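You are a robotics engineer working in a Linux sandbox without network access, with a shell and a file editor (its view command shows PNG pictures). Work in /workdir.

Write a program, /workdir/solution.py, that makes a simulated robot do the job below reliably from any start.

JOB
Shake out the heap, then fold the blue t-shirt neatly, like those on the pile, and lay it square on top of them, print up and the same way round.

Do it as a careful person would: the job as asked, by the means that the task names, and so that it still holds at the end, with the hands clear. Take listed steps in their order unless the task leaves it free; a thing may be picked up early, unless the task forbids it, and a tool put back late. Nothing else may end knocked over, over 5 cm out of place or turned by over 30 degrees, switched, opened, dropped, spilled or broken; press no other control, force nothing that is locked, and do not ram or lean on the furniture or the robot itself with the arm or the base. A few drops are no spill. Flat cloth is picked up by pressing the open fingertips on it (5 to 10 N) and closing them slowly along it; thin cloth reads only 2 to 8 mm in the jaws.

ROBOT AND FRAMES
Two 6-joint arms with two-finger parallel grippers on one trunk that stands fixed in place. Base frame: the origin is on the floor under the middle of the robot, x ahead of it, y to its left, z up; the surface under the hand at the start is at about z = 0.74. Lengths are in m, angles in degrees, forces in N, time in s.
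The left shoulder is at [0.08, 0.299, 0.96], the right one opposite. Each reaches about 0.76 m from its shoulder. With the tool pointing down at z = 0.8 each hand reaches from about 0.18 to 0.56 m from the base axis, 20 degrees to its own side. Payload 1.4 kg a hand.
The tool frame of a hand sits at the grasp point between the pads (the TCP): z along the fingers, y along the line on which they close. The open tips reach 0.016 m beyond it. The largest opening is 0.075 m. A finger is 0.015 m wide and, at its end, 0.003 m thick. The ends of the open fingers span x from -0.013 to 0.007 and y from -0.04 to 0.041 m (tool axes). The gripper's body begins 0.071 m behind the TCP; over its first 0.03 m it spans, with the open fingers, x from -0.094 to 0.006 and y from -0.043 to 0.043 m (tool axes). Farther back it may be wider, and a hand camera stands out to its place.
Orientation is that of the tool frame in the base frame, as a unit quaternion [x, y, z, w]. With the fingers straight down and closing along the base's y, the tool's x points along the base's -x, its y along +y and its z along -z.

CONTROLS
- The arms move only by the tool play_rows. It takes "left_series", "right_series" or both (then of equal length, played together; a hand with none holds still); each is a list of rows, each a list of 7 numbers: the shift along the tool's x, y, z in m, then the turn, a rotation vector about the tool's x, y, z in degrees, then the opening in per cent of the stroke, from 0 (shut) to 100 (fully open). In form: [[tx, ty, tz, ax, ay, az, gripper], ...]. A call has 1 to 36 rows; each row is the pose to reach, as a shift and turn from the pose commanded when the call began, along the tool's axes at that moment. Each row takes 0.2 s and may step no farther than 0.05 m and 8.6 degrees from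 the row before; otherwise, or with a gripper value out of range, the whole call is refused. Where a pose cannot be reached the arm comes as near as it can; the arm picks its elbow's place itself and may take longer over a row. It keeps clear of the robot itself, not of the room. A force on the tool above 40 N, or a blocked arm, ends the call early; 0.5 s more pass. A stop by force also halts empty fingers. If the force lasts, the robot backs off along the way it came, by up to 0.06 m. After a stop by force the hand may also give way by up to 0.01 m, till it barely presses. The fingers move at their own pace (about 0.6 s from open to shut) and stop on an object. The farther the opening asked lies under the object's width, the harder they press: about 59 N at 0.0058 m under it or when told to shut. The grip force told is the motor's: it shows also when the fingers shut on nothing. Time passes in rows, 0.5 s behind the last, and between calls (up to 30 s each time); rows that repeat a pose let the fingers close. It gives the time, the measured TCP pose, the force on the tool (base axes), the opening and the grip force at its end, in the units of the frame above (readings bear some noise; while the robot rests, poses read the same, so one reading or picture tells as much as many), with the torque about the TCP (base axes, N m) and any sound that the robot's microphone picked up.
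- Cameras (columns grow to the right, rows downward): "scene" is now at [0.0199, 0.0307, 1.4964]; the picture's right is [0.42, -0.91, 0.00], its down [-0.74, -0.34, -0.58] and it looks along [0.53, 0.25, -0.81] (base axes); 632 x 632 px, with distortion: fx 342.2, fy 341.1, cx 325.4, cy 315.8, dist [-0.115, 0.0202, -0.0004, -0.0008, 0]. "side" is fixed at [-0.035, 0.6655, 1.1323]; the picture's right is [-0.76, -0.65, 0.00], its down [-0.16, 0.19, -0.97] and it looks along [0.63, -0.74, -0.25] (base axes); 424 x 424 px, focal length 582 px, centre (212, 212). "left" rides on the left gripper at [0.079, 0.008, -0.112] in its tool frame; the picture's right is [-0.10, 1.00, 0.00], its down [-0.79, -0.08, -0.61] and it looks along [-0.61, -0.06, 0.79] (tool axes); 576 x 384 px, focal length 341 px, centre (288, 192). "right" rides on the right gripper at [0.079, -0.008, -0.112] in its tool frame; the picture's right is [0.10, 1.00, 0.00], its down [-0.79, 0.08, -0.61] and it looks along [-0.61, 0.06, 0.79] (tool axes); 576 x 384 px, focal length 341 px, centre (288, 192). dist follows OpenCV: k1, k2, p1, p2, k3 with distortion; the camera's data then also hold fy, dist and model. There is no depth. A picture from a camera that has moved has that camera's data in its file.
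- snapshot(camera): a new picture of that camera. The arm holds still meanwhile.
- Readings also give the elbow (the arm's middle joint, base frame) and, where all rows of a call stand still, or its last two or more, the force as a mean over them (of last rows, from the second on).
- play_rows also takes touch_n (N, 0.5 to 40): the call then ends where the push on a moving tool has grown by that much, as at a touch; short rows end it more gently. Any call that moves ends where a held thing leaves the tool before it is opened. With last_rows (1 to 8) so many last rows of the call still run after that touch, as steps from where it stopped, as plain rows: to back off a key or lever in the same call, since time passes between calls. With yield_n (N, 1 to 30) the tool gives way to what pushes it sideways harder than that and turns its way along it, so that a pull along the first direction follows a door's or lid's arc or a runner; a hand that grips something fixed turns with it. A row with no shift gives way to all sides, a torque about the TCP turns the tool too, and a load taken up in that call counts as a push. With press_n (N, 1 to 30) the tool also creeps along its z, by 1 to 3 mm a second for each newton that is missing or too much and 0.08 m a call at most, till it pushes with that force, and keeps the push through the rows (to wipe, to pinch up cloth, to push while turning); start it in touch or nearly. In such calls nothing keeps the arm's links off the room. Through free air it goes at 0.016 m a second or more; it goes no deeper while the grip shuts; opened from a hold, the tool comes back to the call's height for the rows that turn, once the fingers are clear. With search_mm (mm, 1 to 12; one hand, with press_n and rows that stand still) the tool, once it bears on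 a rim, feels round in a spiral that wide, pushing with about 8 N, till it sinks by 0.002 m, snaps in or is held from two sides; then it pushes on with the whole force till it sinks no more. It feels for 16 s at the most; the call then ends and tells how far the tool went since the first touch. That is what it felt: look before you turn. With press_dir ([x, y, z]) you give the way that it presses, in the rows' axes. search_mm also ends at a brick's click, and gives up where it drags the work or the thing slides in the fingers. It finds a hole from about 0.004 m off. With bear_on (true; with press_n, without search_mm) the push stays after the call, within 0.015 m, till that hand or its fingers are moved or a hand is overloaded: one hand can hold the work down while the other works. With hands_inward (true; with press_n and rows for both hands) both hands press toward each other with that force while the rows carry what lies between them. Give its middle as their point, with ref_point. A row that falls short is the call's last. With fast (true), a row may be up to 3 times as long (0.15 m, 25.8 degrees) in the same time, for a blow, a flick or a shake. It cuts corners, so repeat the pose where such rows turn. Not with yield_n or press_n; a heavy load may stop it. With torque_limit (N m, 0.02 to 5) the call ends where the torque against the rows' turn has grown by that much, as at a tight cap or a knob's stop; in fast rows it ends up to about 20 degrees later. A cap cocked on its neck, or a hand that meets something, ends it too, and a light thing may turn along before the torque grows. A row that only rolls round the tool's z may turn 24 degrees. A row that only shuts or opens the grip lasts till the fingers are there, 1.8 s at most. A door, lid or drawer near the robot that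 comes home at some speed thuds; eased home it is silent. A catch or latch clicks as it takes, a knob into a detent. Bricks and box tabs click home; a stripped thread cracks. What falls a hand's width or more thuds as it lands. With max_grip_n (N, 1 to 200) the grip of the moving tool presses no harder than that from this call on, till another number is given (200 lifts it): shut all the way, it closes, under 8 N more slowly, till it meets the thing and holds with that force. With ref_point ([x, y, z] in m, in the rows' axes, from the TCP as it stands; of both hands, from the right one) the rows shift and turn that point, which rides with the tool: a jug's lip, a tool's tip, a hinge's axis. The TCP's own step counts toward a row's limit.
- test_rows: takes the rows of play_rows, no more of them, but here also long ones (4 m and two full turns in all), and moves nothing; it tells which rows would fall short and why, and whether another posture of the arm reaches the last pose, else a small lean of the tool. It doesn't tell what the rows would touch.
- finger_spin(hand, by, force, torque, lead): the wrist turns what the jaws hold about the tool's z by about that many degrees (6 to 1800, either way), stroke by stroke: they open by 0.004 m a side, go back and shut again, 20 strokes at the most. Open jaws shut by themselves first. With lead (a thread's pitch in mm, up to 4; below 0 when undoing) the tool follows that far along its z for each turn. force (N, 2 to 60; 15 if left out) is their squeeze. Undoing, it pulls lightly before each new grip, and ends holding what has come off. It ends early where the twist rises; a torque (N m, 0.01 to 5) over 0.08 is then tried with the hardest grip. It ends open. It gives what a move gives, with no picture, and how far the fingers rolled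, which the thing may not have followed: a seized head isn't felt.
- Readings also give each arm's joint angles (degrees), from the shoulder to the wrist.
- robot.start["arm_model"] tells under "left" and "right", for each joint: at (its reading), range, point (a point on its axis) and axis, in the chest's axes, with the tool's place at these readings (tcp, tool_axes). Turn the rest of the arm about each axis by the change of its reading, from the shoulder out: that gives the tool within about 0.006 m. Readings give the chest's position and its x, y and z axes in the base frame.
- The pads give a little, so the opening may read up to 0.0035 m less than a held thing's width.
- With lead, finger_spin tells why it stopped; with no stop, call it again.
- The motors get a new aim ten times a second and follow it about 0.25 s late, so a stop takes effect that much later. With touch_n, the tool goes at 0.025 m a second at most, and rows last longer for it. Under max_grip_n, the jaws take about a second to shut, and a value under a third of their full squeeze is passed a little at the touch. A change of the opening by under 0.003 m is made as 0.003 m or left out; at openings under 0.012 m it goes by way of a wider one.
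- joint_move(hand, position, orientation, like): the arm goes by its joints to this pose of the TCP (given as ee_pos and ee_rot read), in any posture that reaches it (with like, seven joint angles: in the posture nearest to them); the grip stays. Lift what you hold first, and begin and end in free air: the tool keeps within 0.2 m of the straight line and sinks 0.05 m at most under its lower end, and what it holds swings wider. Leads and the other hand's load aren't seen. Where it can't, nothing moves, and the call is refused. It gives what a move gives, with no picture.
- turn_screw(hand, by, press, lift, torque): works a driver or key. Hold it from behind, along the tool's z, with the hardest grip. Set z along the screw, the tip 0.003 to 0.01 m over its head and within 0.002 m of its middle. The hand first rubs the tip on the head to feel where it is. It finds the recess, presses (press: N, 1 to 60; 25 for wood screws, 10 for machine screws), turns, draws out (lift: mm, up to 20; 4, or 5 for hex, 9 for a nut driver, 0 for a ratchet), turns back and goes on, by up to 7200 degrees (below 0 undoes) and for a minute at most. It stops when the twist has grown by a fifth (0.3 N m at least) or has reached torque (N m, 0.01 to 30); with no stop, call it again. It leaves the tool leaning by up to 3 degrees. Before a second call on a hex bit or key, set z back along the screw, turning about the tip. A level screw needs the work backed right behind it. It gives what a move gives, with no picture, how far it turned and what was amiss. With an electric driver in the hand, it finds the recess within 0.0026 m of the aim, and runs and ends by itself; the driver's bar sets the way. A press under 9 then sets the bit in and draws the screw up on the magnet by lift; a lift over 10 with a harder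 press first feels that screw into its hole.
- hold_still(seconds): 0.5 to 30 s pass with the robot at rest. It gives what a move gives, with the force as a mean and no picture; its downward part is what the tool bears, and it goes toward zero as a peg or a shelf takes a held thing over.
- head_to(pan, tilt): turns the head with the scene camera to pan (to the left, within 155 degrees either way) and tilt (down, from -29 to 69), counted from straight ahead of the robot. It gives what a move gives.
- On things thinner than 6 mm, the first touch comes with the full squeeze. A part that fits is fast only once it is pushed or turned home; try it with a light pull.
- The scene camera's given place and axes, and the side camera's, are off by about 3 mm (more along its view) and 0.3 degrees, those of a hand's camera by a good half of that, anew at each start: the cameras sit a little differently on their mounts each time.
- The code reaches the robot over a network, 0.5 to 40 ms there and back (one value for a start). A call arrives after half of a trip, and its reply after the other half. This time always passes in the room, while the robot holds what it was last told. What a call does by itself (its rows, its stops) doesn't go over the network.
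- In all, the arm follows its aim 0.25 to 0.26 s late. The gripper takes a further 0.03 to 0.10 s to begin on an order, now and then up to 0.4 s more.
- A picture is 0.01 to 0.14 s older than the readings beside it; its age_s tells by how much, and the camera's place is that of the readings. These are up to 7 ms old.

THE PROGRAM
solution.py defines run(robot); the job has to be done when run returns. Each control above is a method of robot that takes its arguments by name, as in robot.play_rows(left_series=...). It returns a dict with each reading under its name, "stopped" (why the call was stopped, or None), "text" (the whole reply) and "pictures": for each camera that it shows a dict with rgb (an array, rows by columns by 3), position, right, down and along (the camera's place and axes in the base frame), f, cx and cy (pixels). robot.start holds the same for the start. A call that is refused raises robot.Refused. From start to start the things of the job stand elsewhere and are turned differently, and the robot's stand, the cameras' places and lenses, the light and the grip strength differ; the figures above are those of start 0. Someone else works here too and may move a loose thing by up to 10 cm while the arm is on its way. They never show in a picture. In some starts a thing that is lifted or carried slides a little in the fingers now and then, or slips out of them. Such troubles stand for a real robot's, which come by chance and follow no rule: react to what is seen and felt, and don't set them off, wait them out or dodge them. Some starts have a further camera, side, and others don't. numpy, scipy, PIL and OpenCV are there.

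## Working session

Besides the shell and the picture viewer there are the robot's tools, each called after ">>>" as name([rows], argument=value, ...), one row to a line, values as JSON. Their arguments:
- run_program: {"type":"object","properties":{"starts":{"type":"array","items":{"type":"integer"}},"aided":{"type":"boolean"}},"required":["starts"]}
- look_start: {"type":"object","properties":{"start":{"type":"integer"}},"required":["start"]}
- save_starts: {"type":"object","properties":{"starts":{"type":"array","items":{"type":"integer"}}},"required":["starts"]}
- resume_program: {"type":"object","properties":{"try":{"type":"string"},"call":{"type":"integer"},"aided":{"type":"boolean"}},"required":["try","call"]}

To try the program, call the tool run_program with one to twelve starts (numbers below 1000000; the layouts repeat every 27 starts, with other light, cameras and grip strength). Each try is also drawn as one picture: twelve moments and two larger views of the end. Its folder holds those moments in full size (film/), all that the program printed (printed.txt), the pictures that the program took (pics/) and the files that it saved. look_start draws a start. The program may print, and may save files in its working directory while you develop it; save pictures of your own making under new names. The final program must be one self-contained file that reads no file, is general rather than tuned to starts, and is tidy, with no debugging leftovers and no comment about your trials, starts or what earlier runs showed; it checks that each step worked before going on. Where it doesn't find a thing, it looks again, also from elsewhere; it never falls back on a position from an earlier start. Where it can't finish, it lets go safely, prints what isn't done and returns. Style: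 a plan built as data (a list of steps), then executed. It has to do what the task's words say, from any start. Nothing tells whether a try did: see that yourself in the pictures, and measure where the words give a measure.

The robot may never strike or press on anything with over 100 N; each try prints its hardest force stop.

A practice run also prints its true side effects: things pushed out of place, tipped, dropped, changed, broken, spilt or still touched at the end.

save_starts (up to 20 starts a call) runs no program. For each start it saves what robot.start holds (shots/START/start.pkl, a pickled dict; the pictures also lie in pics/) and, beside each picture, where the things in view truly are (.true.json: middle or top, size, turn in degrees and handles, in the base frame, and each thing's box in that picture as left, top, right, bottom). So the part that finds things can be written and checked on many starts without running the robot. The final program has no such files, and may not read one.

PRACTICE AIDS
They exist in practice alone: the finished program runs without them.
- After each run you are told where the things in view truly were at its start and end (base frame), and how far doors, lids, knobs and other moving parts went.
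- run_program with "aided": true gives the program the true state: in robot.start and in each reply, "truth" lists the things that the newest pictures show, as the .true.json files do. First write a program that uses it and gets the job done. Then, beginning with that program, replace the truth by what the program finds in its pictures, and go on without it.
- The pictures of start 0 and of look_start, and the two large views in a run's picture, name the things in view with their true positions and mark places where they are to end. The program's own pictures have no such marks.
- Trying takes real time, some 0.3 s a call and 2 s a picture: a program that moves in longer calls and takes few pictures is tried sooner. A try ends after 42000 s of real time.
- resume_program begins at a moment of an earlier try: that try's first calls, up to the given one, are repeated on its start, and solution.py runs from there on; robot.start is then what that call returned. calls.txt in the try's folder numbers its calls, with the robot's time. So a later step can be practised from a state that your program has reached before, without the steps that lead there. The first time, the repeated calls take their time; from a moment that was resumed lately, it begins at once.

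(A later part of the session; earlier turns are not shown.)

```bash
cd /workdir/dev; ls; cat p0_head.py d_log.py p1_arm.py
```

```text
build.sh
d_log.py
d_tail.py
e1.py
e2.py
e3.py
e4.py
e5.py
geo.py
ik.py
kin.py
lab.py
lib0.py
mock.py
mont.py
p0_head.py
p1_arm.py
p1_old.py
p2_see.py
p3_job.py
tops.py
vis0.py
import math

import cv2
import numpy as np
from scipy import ndimage
from scipy.spatial.distance import cdist
from scipy.spatial.transform import Rotation

TABLE, PILE_TOP = 0.74, 0.793
FOLDED, BOARD = np.array([0.244, 0.215]), np.array([0.30, 0.25])
HANDS = ("left", "right")


import time, pickle, json, traceback
np.set_printoptions(precision=3, suppress=True, linewidth=200, legacy="1.25")
LOG = {"t0": time.time(), "n": 0, "moves": [], "looks": [], "time": 0, "limit": 200, "step": ""}
def log(*a):
    if a[0] == "STEP": LOG["step"] = a[1]
    with open("log.txt", "a") as f: print(*a, file=f)
class TimeUp(Exception): pass
class Counting:
    def __init__(s, r): s._r = r; s.start = r.start; s.Refused = r.Refused
    def __getattr__(s, name):
        def f(**kw):
            early = LOG["step"].startswith(("shake", "spread", "lay it on its face"))
            if early and LOG["time"] > LOG["limit"] and name == "snapshot": raise TimeUp()
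            o = getattr(s._r, name)(**kw); LOG["n"] += 1; LOG["last"] = o; LOG["time"] = o.get("time", LOG["time"])
            if name == "joint_move": log("  #%d joint_move" % LOG["n"], o["time"])
            return o
        return f
def log_move(arms, paths, chunk):
    r = arms.reading
    s = f"  #{LOG['n']} t={r['time']} real={time.time()-LOG['t0']:.0f} rows={len(chunk)}" + (f" STOP={r['stopped']}" if r['stopped'] else "")
    gap = min(arm_gaps(row.get('left', arms.pose['left'])[None, :5], row.get('right', arms.pose['right'])[None, :5])[0, 0] for row in chunk)
    if gap < 0.06: s += f" gap={gap:.3f}"
    for h in paths:
        s += f"\n      {h[0]} {arms.pose[h][:3]} y{arms.pose[h][3]:.0f} t{arms.pose[h][4]:.0f} err={((arms.position(h)-arms.pose[h][:3])*1000).round().astype(int)} F={np.round(r[h+'_wrist_force']).astype(int)} w={arms.width(h)*1000:.1f}"
    extra = [l for l in r['text'].split('\n') if not l.startswith(('left_', 'right_', 'time', 'chest', 'head'))]
    if extra: s += f"\n      TEXT {extra}"
    log(s)
    LOG["moves"].append(dict(n=LOG['n'], rows=chunk, r={k: v for k, v in r.items() if k not in ('pictures', 'arm_model')}))
    pickle.dump(LOG["moves"], open("moves.pkl", "wb"))
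def log_look(reply, tag=""):
    t = [t for t in reply.get("truth", []) if t["name"] == "blue t-shirt"]
    log(f"  #{LOG['n']} LOOK {tag}", *([{k: v for k, v in t[0].items() if k not in ("name", "corners")}] if t else []))
    LOG["looks"].append(dict(n=LOG['n'], tag=tag, truth=reply.get("truth"), r={k: v for k, v in reply.items() if k not in ('pictures', 'text', 'arm_model', 'truth')}))
    pickle.dump(LOG["looks"], open("looks.pkl", "wb"))


class Trouble(Exception):
    """A step did not work out."""


def heading(vector):
    return math.degrees(math.atan2(vector[1], vector[0]))


def unit(angle):
    return np.array([math.cos(math.radians(angle)), math.sin(math.radians(angle))])


def wrap(angle):
    return (angle + 180) % 360 - 180


def distance(a, b):
    return float(np.linalg.norm(np.asarray(a) - b))


def to_base(origin, angle, points):
    """Points given along and to the left of a heading, in the base frame."""
    return origin + np.asarray(points) @ np.array([unit(angle), unit(angle + 90)])


def to_local(origin, angle, points):
    return (np.asarray(points) - origin) @ np.array([unit(angle), unit(angle + 90)]).T


# ---------------------------------------------------------------- arm geometry
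# A pose is (x, y, z, yaw, tilt): the jaws close along a level line, and the fingers lean by tilt
# from straight down toward the heading yaw. These functions take one pose or rows of poses.

SHOULDER = {"left": np.array([0.06, 0.3, 0.96]), "right": np.array([0.06, -0.3, 0.96])}
UPPER_ARM, FOREARM, FOREARM_BEND = 0.264, math.hypot(0.245, 0.06), math.atan2(0.06, 0.245)
JOINT_LOW, JOINT_HIGH = np.array([-140, -60, 6, -82, 10, -110]), np.array([140, 110, 164, 82, 170, 110])
PLATE_LOW, PLATE_HIGH = np.array([-0.3, -0.42, 0.765]), np.array([0.157, 0.42, 0.842])
HAND_POINTS = np.array([[0, 0, 0], [-0.02, 0, -0.045], [-0.042, 0, -0.09], [-0.044, 0, -0.13], [0.079, 0, -0.112]])
RADII_AT_PLATE = np.array([0.04] * 4 + [0.069] * 2 + [0.033, 0.059, 0.059, 0.068, 0.03])
RADII_AT_ARM = np.array([0.075, 0.051, 0.051, 0.051, 0.03, 0.064, 0.025, 0.028, 0.039, 0.044, 0.008])
PINCH_REACH, TOUCH = 0.66, 0.017


def tool_axes(yaw, tilt):
    cy, sy, ct, st = (f(np.radians(a)) for a in (yaw, tilt) for f in (np.cos, np.sin))
    return np.stack([np.stack(row, axis=-1) for row in
                     ([-cy * ct, -sy, cy * st], [-sy * ct, cy, sy * st], [-st, 0 * st, -ct])], axis=-2)


def solve_arm(hand, poses):
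    """Joint angles, spare reach, and points along the forearm and hand."""
    axes = tool_axes(poses[:, 3], poses[:, 4])
    x, y, z = np.moveaxis(axes, -1, 0)
    wrist = poses[:, :3] - 0.1663 * z - 0.044 * x - SHOULDER[hand]
    swing = np.arctan2(wrist[:, 1], wrist[:, 0])
    out, up = np.stack([np.cos(swing), np.sin(swing), 0 * swing], axis=-1), np.array([0.0, 0.0, 1.0])
    aside = np.arcsin(np.clip(z[:, 1] * out[:, 0] - z[:, 0] * out[:, 1], -1, 1))
    pitch = np.arctan2(-z[:, 2], (z * out).sum(axis=1))
    r, h = (wrist * out).sum(axis=1) - 0.02 - 0.074 * np.cos(pitch), wrist[:, 2] + 0.074 * np.sin(pitch)
    d = np.clip(np.hypot(r, h), 0.02, UPPER_ARM + FOREARM - 1e-6)
    upper = np.arctan2(h, r) + np.arccos((UPPER_ARM**2 + d * d - FOREARM**2) / (2 * UPPER_ARM * d))
    fore = upper - np.arccos((d * d - UPPER_ARM**2 - FOREARM**2) / (2 * UPPER_ARM * FOREARM)) - FOREARM_BEND
    level = -out * np.sin(pitch)[:, None] - up * np.cos(pitch)[:, None]
    roll = np.arctan2(-(y * level).sum(axis=1), (x * level).sum(axis=1))
    joints = np.degrees(np.stack([swing, np.pi / 2 - upper, upper - fore, pitch + fore, np.pi / 2 + aside, roll], axis=-1))
    elbow = out * (0.02 + UPPER_ARM * np.cos(upper))[:, None] + up * UPPER_ARM * np.sin(upper)[:, None]
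    forearm_end = out * (r + 0.02)[:, None] + up * h[:, None]
    arm = np.stack([elbow + t * (forearm_end - elbow) for t in (0, 0.25, 0.5, 0.75, 1)] + [wrist], axis=1)
    points = np.concatenate([SHOULDER[hand] + arm, poses[:, None, :3] + np.einsum("kj,nij->nki", HAND_POINTS, axes)], axis=1)
    return joints, UPPER_ARM + FOREARM - np.hypot(r, h), points


def arm_gaps(left_poses, right_poses):
    """The gap between the arms for each left pose (rows) with each right pose (columns)."""
    left, right = solve_arm("left", left_poses)[2], solve_arm("right", right_poses)[2]
    gaps = cdist(left.reshape(-1, 3), right.reshape(-1, 3)).reshape(*left.shape[:2], *right.shape[:2])
    return (gaps - RADII_AT_ARM[:, None, None] - RADII_AT_ARM).min(axis=(1, 3))


CHANGES = np.array(sorted(((0, 0, 0, yaw, tilt) for yaw in range(-120, 121, 6) for tilt in range(-120, 121, 3)),
                          key=lambda change: math.hypot(change[3], change[4])), float)


def facing(hand, point, z, tilt=8.0):
    """A pose over a point with the hand facing away from its shoulder."""
    return np.array([point[0], point[1], z, heading(np.asarray(point[:2]) - SHOULDER[hand][:2]), tilt])


# ---------------------------------------------------------------- moving

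class Arms:
    """Plays paths of poses and keeps track of what each hand was last told."""

    def __init__(self, robot):
        self.robot, self.reading = robot, robot.start
        self.pose, self.frame, self.unsure, self.pile = {}, {}, set(), None
        self.opening = {hand: 100.0 if self.width(hand) > 0.01 else 0.0 for hand in HANDS}
        for hand in HANDS:
            self.adopt_reading(hand)

    def position(self, hand):
        return np.array(self.reading[hand + "_ee_pos"])

    def width(self, hand):
        return self.reading[hand + "_gripper_width"]

    def adopt_reading(self, hand):
        axes = Rotation.from_quat(self.reading[hand + "_ee_rot"]).as_matrix()
        yaw = heading([axes[1, 1], -axes[0, 1]])
        self.pose[hand] = np.array([*self.position(hand), yaw, heading([-axes[2, 2], axes[:2, 2] @ unit(yaw)])])
        self.frame[hand] = (self.position(hand), axes)
        self.unsure.add(hand)

    def assume(self, hand, pose):
        self.pose[hand], self.frame[hand] = np.array(pose[:5]), (np.array(pose[:3]), tool_axes(*pose[3:5]))

    def anchor(self, hand):
        """Tells a hand its pose outright, so that later shifts start from a known place."""
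        turn = Rotation.from_matrix(self.frame[hand][1]).as_quat()
        self.reading = self.robot.joint_move(hand=hand, position=self.pose[hand][:3].tolist(), orientation=turn.tolist())
        self.unsure.discard(hand)

    def allowed(self, hand, poses):
        """Which poses are in reach and keep the hand off table, pile, base plate and its own shoulder."""
        joints, spare, points = solve_arm(hand, poses)
        to_plate = np.linalg.norm(points - np.clip(points, PLATE_LOW, PLATE_HIGH), axis=-1) - RADII_AT_PLATE
        camera = points[:, -1, 2] + np.maximum(TABLE + TOUCH - poses[:, 2], 0)
        over_pile = self.pile is not None and np.all(np.abs(to_local(*self.pile, points[:, -1, :2])) < FOLDED / 2 + 0.04, axis=1)
        return ((spare > 0.006) & np.all((joints > JOINT_LOW) & (joints < JOINT_HIGH), axis=1)
                & (to_plate.min(axis=1) > 0.008) & (camera > np.where(over_pile, PILE_TOP, TABLE) + 0.038)
                & (np.linalg.norm(points[:, 4:] - SHOULDER[hand], axis=-1).min(axis=1) > 0.12))

    def near_poses(self, hand, pose):
        """Allowed poses at this place, the least turned first; if there are none, at the nearest place with some."""
        pose = np.array(pose, float)
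        for _ in range(60):
            options = pose + CHANGES
            options = options[(options[:, 4] > -16) & (options[:, 4] < 125)]
            options = options[self.allowed(hand, options)]
            if len(options):
                return options
            away = pose[:2] - SHOULDER[hand][:2]
            pose[:2] += 0.004 * (-away / np.linalg.norm(away) if np.linalg.norm(away) > 0.5 else unit(0))
        raise Trouble(f"the {hand} hand cannot reach its place")

    def resolved(self, wishes):
        """Allowed poses near the wished ones that keep the arms apart, and the gap between the arms."""
        poses = {hand: np.array(wishes.get(hand, self.pose[hand]), float)[None] for hand in HANDS}
        if all(self.allowed(hand, poses[hand])[0] for hand in wishes) and arm_gaps(*poses.values()) > 0.035:
            return {hand: poses[hand][0] for hand in wishes}, 0.035
        options = {hand: self.near_poses(hand, poses[hand][0]) if hand in wishes else poses[hand] for hand in HANDS}
        for stride in (1, 5):
            left, right = (options[hand][:60 * stride:stride] for hand in HANDS)
            gaps = arm_gaps(left, right)
            if gaps.max() > 0.035:
                break
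        turned = [np.linalg.norm((some - poses[hand])[:, 3:], axis=1) for hand, some in zip(HANDS, (left, right))]
        cost = np.hypot(turned[0][:, None], turned[1]) + 3000 * np.maximum(0.035 - gaps, 0)
        i, j = np.unravel_index(np.argmin(cost), cost.shape)
        return {hand: pose for hand, pose in zip(HANDS, (left[i], right[j])) if hand in wishes}, gaps[i, j]

    def rows_through(self, paths, step, turn):
        """Pose and opening of each hand, row by row, along waypoints (pose, opening); None keeps what was."""
        def needed(a, b):
            return max(1, *(math.ceil(max(distance(a[hand][:3], b[hand][:3]) / step,
                                          distance(a[hand][3:5], b[hand][3:5]) / turn) - 0.03) for hand in a))

        def settled(row):
            poses = self.resolved({hand: state[:5] for hand, state in row.items()})[0]
            return {hand: np.append(poses[hand], row[hand][5]) for hand in row}

        def between(a, b, count):
            return [{hand: a[hand] + (b[hand] - a[hand]) * k / count for hand in a} for k in range(1, count + 1)]

        rows = [{hand: np.append(self.pose[hand], self.opening[hand]) for hand in paths}]
        for waypoint in zip(*paths.values()):
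            goal = {hand: np.append(rows[-1][hand][:5] if pose is None else pose, rows[-1][hand][5] if opening is None else opening)
                    for hand, (pose, opening) in zip(paths, waypoint)}
            if all(pose is None for pose, _ in waypoint):
                rows.append(goal)
                continue
            goal = settled(goal)
            for row in [settled(row) for row in between(rows[-1], goal, needed(rows[-1], goal))[:-1]] + [goal]:
                rows += between(rows[-1], row, needed(rows[-1], row))
        return rows[1:]

    def play(self, paths, speed=0.235):
        """Moves the named hands together through their waypoints."""
        fast = speed > 0.24
        rows = self.rows_through(paths, speed * 0.2, min(24.0, 34 * speed) if fast else 8.0)
        shortfalls = 0
        while rows:
            played = self.play_rows(rows[:36], fast)
            rows = rows[played:]
            if self.reading["stopped"]:
                raise Trouble(self.reading["stopped"])
            if "out of reach" in self.reading["text"]:
                shortfalls += 1
                if shortfalls > 4:
                    raise Trouble("an arm keeps falling short of its path")
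                if rows:
                    rows[:1] = self.rows_through({hand: [(state[:5], state[5])] for hand, state in rows[0].items()},
                                                 speed * 0.2, 8.0)

    def play_rows(self, rows, fast):
        """Plays rows in one call and returns how many of them were played."""
        series = {}
        for hand in rows[0]:
            origin, axes = self.frame[hand]
            series[hand + "_series"] = [
                [*((row[hand][:3] - origin) @ axes).tolist(),
                 *Rotation.from_matrix(axes.T @ tool_axes(*row[hand][3:5])).as_rotvec(degrees=True).tolist(),
                 float(np.clip(row[hand][5], 0, 100))] for row in rows]
        self.reading = self.robot.play_rows(**series, fast=fast)
        cut_short = self.reading["stopped"] or "out of reach" in self.reading["text"]
        last = len(rows) - 1
        if cut_short:
            last = int(np.argmin([sum(distance(row[hand][:3], self.position(hand)) for hand in row) for row in rows]))
        for hand, state in rows[last].items():
            self.opening[hand] = state[5]
            self.assume(hand, state)
        log_move(self, rows[0], rows)  # DEV
        if cut_short:
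            for hand in rows[0]:
                self.adopt_reading(hand)
        return last + 1

    def shifted(self, hand, shift=(0.0, 0.0), up=0.0):
        return self.pose[hand] + [shift[0], shift[1], up, 0, 0]
```

```bash
cd /workdir/dev; cat p2_see.py d_tail.py mock.py lab.py
```

```text
# ---------------------------------------------------------------- seeing

CELL, CORNER, CELLS = 0.002, np.array([0.1, -0.7]), (500, 750)
GRID = CORNER + CELL * np.stack(np.indices(CELLS), axis=-1)


def project(camera, points):
    """Pixel columns and rows of points in the base frame."""
    ray = np.asarray(points, float) - camera["position"]
    depth = np.maximum(ray @ camera["along"], 1e-3)
    x, y = ray @ camera["right"] / depth, ray @ camera["down"] / depth
    k1, k2, p1, p2, k3 = camera.get("dist", np.zeros(5))
    r2 = np.minimum(x * x + y * y, 4.0)
    scale = 1 + r2 * (k1 + r2 * (k2 + r2 * k3))
    x, y = x * scale + 2 * p1 * x * y + p2 * (r2 + 2 * x * x), y * scale + p1 * (r2 + 2 * y * y) + 2 * p2 * x * y
    return np.stack([camera["f"] * x + camera["cx"], camera.get("fy", camera["f"]) * y + camera["cy"]], axis=-1)


def sample(camera, points):
    pixels = project(camera, points).astype(np.float32)
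    picture = cv2.GaussianBlur(np.ascontiguousarray(camera["rgb"]).astype(np.float32), (0, 0), 0.6)
    return cv2.remap(picture, pixels[..., 0], pixels[..., 1], cv2.INTER_LINEAR)


def white_balance(camera):
    """Gains that give the green table top its standard colour."""
    colours = sample(camera, np.dstack([GRID, np.full(CELLS, TABLE)])[100:340:4, 250:600:4]).reshape(-1, 3)
    greens = colours[(colours[:, 1] > colours[:, 0]) & (colours[:, 1] > 1.05 * colours[:, 2])]
    return np.array([120.0, 148.0, 118.0]) / np.median(greens, axis=0) if len(greens) > 200 else np.ones(3)


def colours_at(camera, points):
    """Masks of blue cloth, yellow print, white and green table top over a sheet of points."""
    r, g, b = np.moveaxis(sample(camera, points) * white_balance(camera), -1, 0)
    green = (g > 1.1 * r) & (g > 1.06 * b) & (g > 35)
    return {"blue": (b > 1.04 * g) & (b > 1.28 * r) & (b > 22),
            "yellow": (r > 1.9 * b) & (g > 1.55 * b) & (r > 1.02 * g) & (r > 80),
            "white": (g < 1.1 * r) & (np.minimum(np.minimum(r, g), b) > 105),
            "green": green}


def from_above(camera, z):
    return colours_at(camera, np.dstack([GRID, np.full(CELLS, z)]))


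def disc(radius):
    size = 2 * round(radius / CELL) + 1
    return cv2.getStructuringElement(cv2.MORPH_ELLIPSE, (size, size))


def morph(mask, operation, radius):
    return cv2.morphologyEx(mask.astype(np.uint8), operation, disc(radius)) > 0


def area(mask):
    return mask.sum() * CELL**2


def patches(mask, least=0.002):
    """The connected parts of a mask with at least this area, largest first, their holes filled."""
    labels, count = ndimage.label(mask)
    sizes = np.bincount(labels.ravel(), minlength=count + 1)[1:] * CELL**2
    return [ndimage.binary_fill_holes(labels == k + 1) for k in np.argsort(-sizes) if sizes[k] >= least]


def hull(mask):
    filled = np.zeros(CELLS, np.uint8)
    cv2.fillConvexPoly(filled, cv2.convexHull(cv2.findNonZero(mask.astype(np.uint8))), 1)
    return filled > 0


class Shape:
    """A region of the table as seen from above."""

    def __init__(self, mask):
        self.mask, self.points, self.area = mask, GRID[mask], area(mask)
        inside, outside = (cv2.distanceTransform(m.astype(np.uint8), cv2.DIST_L2, 5) for m in (mask, ~mask))
        self.field = CELL * np.where(mask, inside - 0.5, 0.5 - outside)
        contours = cv2.findContours(mask.astype(np.uint8), cv2.RETR_EXTERNAL, cv2.CHAIN_APPROX_NONE)[0]
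        self.outline = CORNER + CELL * max(contours, key=len)[:, 0, ::-1]

    def depth(self, points):
        """How far inside the region points lie; below zero outside."""
        cells = (np.asarray(points) - CORNER) / CELL
        return ndimage.map_coordinates(self.field, cells.reshape(-1, 2).T, order=1, mode="nearest").reshape(cells.shape[:-1])

    def tip_at(self, point, radius=0.03):
        """A place to pinch, just inside the outline at a point."""
        return self.points[np.linalg.norm(self.points - point, axis=1) < radius].mean(axis=0)

    def tip_toward(self, angle):
        return self.tip_at(self.points[np.argmax(self.points @ unit(angle))])

    def sleeves(self, pinched):
        """Corners that have a notch at an armpit's distance, as (score, corner), best first."""
        cover = cv2.filter2D(self.mask.astype(np.float32), -1, disc(0.032) / disc(0.032).sum())
        bulge = 0.52 - cover[tuple(np.round((self.outline - CORNER) / CELL).astype(int).T)]
        clear = np.ones(len(bulge), bool)
        for point in pinched:
            clear &= np.linalg.norm(self.outline - point, axis=1) > 0.085
        corners = np.flatnonzero((bulge == ndimage.maximum_filter1d(bulge, 25, mode="wrap")) & (bulge > 0.07) & clear)
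        found = []
        for k in corners:
            near = (k + np.arange(-90, 91)) % len(bulge)
            apart = np.linalg.norm(self.outline[near] - self.outline[k], axis=1)
            notch = (0.01 - bulge[near]).clip(0, 0.16) * clear[near] * np.exp(-((apart - 0.11) / 0.05) ** 2)
            found.append((float(100 * min(bulge[k], 0.2) * notch.max()), self.outline[k]))
        return sorted(found, key=lambda sleeve: -sleeve[0])

    def box(self, near_angle):
        """Middle, heading and size of the rectangle that fits best, turned about like near_angle."""
        angles = near_angle + np.arange(-45, 45, 0.5)
        spans = [np.percentile(to_local(0, angle, self.outline), [4, 96], axis=0) for angle in angles]
        gaps = [np.abs(to_local(0, angle, self.outline)[:, None] - span).min(axis=(1, 2)).clip(max=0.01).mean()
                for angle, span in zip(angles, spans)]
        best = int(np.argmin(gaps))
        return to_base(0, angles[best], spans[best].mean(axis=0)), angles[best], spans[best][1] - spans[best][0] + CELL


def cloth_in(colours, free):
    """Blue cloth together with its print."""
    large_white = morph(morph(colours["white"], cv2.MORPH_OPEN, 0.022), cv2.MORPH_DILATE, 0.02)
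    ink = colours["yellow"] | (colours["white"] & free & ~large_white)
    return morph(colours["blue"] | (morph(colours["blue"] | ink, cv2.MORPH_CLOSE, 0.008) & morph(ink, cv2.MORPH_DILATE, 0.008)),
                 cv2.MORPH_OPEN, 0.003)


class Table:
    """The table top, the pile on it and the free room beside the pile."""

    def __init__(self, camera):
        colours = from_above(camera, TABLE)
        greens = patches(morph(colours["green"], cv2.MORPH_OPEN, 0.004), 0.1)
        if not greens:
            raise Trouble("the table is not in sight")
        self.top = hull(greens[0])
        self.pile = self.find_pile(camera)
        taken = morph(self.top & colours["white"], cv2.MORPH_OPEN, 0.003)
        cloth = morph(cloth_in(colours, False) & self.top, cv2.MORPH_DILATE, 0.006)
        open_top = morph((colours["green"] | cloth) & self.top & ~taken, cv2.MORPH_OPEN, 0.004)
        self.board = np.all(np.abs(to_local(*self.pile, GRID) + [0.008, 0]) < BOARD / 2 + 0.004, axis=-1)
        behind_pile = np.all(np.abs(to_local(*self.pile, GRID)) < BOARD / 2 + 0.07, axis=-1) & ~colours["green"]
        self.taken = self.board | (behind_pile & hull(self.pile_seen(cloth)))
        self.free = Shape(patches(open_top | self.taken, 0.1)[0] & ~self.taken)

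    def pile_seen(self, cloth):
        return min(patches(cloth, 0.015), key=lambda patch: np.linalg.norm(GRID[patch].mean(axis=0) - self.pile[0]))

    def find_pile(self, camera):
        """Middle and collar heading of the stack of blue cloth that has a white board round it."""
        colours, found = from_above(camera, PILE_TOP - 0.021), []
        for patch in patches(cloth_in(colours, False) & morph(self.top, cv2.MORPH_DILATE, 0.03), 0.03):
            rim = morph(patch, cv2.MORPH_DILATE, 0.02) & ~patch
            sun = colours["yellow"] & patch
            if colours["white"][rim].mean() > 0.2 and area(sun) > 0.002:
                shape = Shape(patch)
                middle, angle, size = shape.box(heading(shape.points.mean(axis=0) - GRID[sun].mean(axis=0)))
                if np.all(np.abs(size - FOLDED) < 0.04):
                    found.append((middle + 0.002 * unit(angle), angle))
        if not found:
            raise Trouble("the pile is not in sight")
        return found[0]

    def shirt(self, camera, z=TABLE + 0.004):
        """The loose shirt, and the area of print that it shows."""
        colours = from_above(camera, z)
        room = morph(self.top, cv2.MORPH_DILATE, 0.03) & ~morph(self.taken, cv2.MORPH_DILATE, 0.004)
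        parts = patches(cloth_in(colours, self.free.field > 0.012) & room, 0.008)
        parts = [part for part in parts if self.top[part].mean() > 0.5]
        if not parts:
            raise Trouble("the shirt is not in sight")
        shirt = Shape(parts[0])
        shirt.sun = GRID[colours["yellow"] & shirt.mask]
        shirt.letters = GRID[colours["white"] & (shirt.field > 0.006)]
        return shirt


class Template:
    """A stretch of outline that has the cloth on its left."""

    def __init__(self, corners):
        corners = np.array(corners, float)
        points, normals = [], []
        for a, b in zip(corners, corners[1:]):
            count = max(2, round(np.linalg.norm(b - a) / 0.012))
            points += [a + (b - a) * (k + 0.5) / count for k in range(count)]
            normals += [unit(heading(b - a) + 90)] * count
        self.corners, self.points, self.inward = corners, np.array(points), np.array(normals)

    def misfit(self, shape, placings, cap):
        """The mean gap, each at most cap, between outline and template for rows of (x, y, angle, side)."""
        placings = np.atleast_2d(placings)
        turn = np.radians(placings[:, 2:3])
        gap = 0.0
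        for offset in (-0.006, 0.006):
            x, y = (self.points + offset * self.inward).T
            y = y * placings[:, 3:4]
            placed = np.stack([placings[:, 0:1] + x * np.cos(turn) - y * np.sin(turn),
                               placings[:, 1:2] + x * np.sin(turn) + y * np.cos(turn)], axis=-1)
            gap = gap + np.abs(shape.depth(placed) - offset) / 2
        return np.minimum(gap, cap).mean(axis=1)

    def matches(self, shape, anchor, count=6, cap=0.02):
        """The best placings (misfit, Placing), found by trying one corner all along the outline."""
        spots = shape.outline[::6]
        angle, side = (a.ravel() for a in np.meshgrid(np.arange(0, 360, 8.0), [1.0, -1.0]))
        lever = np.array([to_base(0, a, self.corners[anchor] * [1, s]) for a, s in zip(angle, side)])
        trials = np.array([np.column_stack([spot - lever, angle, side]) for spot in spots])
        scores = np.array([self.misfit(shape, trial, cap) for trial in trials])
        left, found = scores.min(axis=1), []
        while len(found) < count and np.isfinite(left.min()):
            k = int(np.argmin(left))
            for mirrored in (side > 0, side < 0):
                found.append(self.refined(shape, trials[k][mirrored][np.argmin(scores[k][mirrored])], anchor, cap))
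            left[np.linalg.norm(spots - spots[k], axis=1) < 0.05] = np.inf
        return sorted(found, key=lambda match: match[0])

    def refined(self, shape, best, anchor, cap):
        steps = np.array(list(np.ndindex(3, 3, 3))) - 1.0
        pivot = self.points.mean(axis=0) * [1, best[3]]
        for size in (1.0, 1.0, 0.5, 0.5, 0.25, 0.25, 0.12):
            angles = best[2] + 4 * size * steps[:, 2]
            places = to_base(best[:2], best[2], pivot) + 0.006 * size * steps[:, :2] - [to_base(0, a, pivot) for a in angles]
            trials = np.column_stack([places, angles, np.full(len(steps), best[3])])
            scores = self.misfit(shape, trials, cap)
            best = trials[np.argmin(scores)]
        return float(scores.min()), Placing(best[:2], best[2], best[3])


class Placing:
    """Where the shirt's own coordinates (down from the collar, out to one side) lie on the table."""

    def __init__(self, origin, angle, side):
        self.origin, self.angle, self.side = np.array(origin), float(angle), float(side)

    def at(self, points):
        return to_base(self.origin, self.angle, np.asarray(points) * [1, self.side])

    def own(self, points):
        return to_local(self.origin, self.angle, points) * [1, self.side]


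BACK_NECK, COLLAR, SEAM = (0.02, 0.0), (0.0, 0.057), (0.04, 0.152)
CUFF_TOP, CUFF_LOW, ARMPIT, HEM = (0.125, 0.262), (0.21, 0.2), (0.195, 0.17), (0.47, 0.17)
LENGTH, HALF_WIDTH = HEM
BODY = Template([(0.25, -HALF_WIDTH), (LENGTH, -HALF_WIDTH), HEM, (0.25, HALF_WIDTH)])
SIDE = Template([(LENGTH, 0.03), HEM, ARMPIT, CUFF_LOW, CUFF_TOP, SEAM, COLLAR, BACK_NECK])
OUTER_SIDE = Template([(LENGTH, 0.06), HEM, ARMPIT, CUFF_LOW, CUFF_TOP, SEAM])


_run = run
def run(robot):
    try: _run(robot)
    except TimeUp: log("TIME UP")
    except Exception: log(traceback.format_exc()); print("CRASH")
    log("END", LOG["time"])
"""Kinematic stand-in: checks row limits, returns stored pictures."""
import sys,pickle,glob,json,os,numpy as np,cv2
from scipy.spatial.transform import Rotation as Rot
class Mock:
    class Refused(Exception): pass
    def __init__(s,start,pics):
        s.start=pickle.load(open(f'/workdir/shots/{start}/start.pkl','rb')); s.r={k:v for k,v in s.start.items() if k!='pictures'}; s.pics=pics; s.i=0
    def play_rows(s,fast=False,**kw):
        n=0
        for h in ('left','right'):
            rows=kw.get(h+'_series')
            if not rows: continue
            assert 1<=len(rows)<=36; n=len(rows); prev=np.zeros(7); k=3 if fast else 1
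            for r in rows:
                r=np.array(r); assert np.linalg.norm(r[:3]-prev[:3])<=0.05*k,(r,prev)
                a=np.degrees((Rot.from_rotvec(prev[3:6],degrees=True).inv()*Rot.from_rotvec(r[3:6],degrees=True)).magnitude()); assert a<=8.6*k,(a,r,prev); prev=r
            R=Rot.from_quat(s.r[h+'_ee_rot']); s.r[h+'_ee_pos']=list(np.array(s.r[h+'_ee_pos'])+R.apply(r[:3])); s.r[h+'_ee_rot']=list((R*Rot.from_rotvec(r[3:6],degrees=True)).as_quat())
            s.r[h+'_gripper_width']=max(0.003,r[6]*0.00075)
        s.r['time']=round(s.r['time']+0.2*n+0.6,1)
        return dict(s.r,pictures={})
    def head_to(s,**kw): return dict(s.r,pictures={})
    def hold_still(s,**kw): return dict(s.r,pictures={})
    def snapshot(s,camera):
        p=s.pics[min(s.i,len(s.pics)-1)]; s.i+=1
        cam=json.load(open(p.replace('.png','.json'))); cam={k:(np.array(v) if isinstance(v,list) else v) for k,v in cam.items()}; cam['rgb']=cv2.imread(p)[...,::-1].copy()
        return dict(s.r,pictures={camera:cam})
if __name__=='__main__':
    pics=[os.path.abspath(p) for p in sys.argv[2:]]; src=open('/workdir/solution.py').read()
    os.makedirs('/workdir/tmp/mock',exist_ok=True); os.chdir('/workdir/tmp/mock')
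    if os.path.exists('log.txt'): os.remove('log.txt')
    g={}; exec(compile(src,'/workdir/solution.py','exec'),g); g['run'](Mock(int(sys.argv[1]),pics))
import sys,time; sys.path.insert(0,'/workdir/dev')
from tops import looks,sheet,rundirs,glob,pickle,os,re
import geo
def load(p):
    cam=geo.load(p); return {a:(np.array(b) if isinstance(b,list) else b) for a,b in cam.items()}
exec(''.join(open('/workdir/dev/'+f).read() for f in ('p0_head.py','p1_arm.py','p2_see.py')))
np.set_printoptions(precision=3,suppress=True,linewidth=200)
class Canvas:
    def __init__(s,cam,xr=(0.14,0.86),yr=(-0.22,0.62),res=0.0026,z=0.744,text=''):
        s.im=geo.top(cam,xr=xr,yr=yr,res=res,grid=False,z=z); s.xr,s.yr,s.res=xr,yr,res; s.row=14
        if text: s.text(text)
    def px(s,q): q=np.asarray(q); return np.stack([(s.yr[1]-q[...,1])/s.res,(s.xr[1]-q[...,0])/s.res],-1).round().astype(np.int32)
    def line(s,Q,c,closed=False): cv2.polylines(s.im,[s.px(Q)],closed,c,1,cv2.LINE_AA)
    def dot(s,q,c,r=3): cv2.circle(s.im,tuple(map(int,s.px(np.asarray(q)[:2]))),r,c,-1)
    def text(s,t,c=(255,255,0)): cv2.putText(s.im,t,(3,s.row),0,0.45,c,1,cv2.LINE_AA); s.row+=15
    def truth(s,l):
        t=[t for t in (l['truth'] or []) if t['name']=='blue t-shirt']
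        if t:
            for q,c in zip(t[0]['own_corners']+[t[0]['neck']],[(255,0,0),(255,128,0),(0,255,255),(255,255,255),(255,0,255)]): s.dot(q,c)
```

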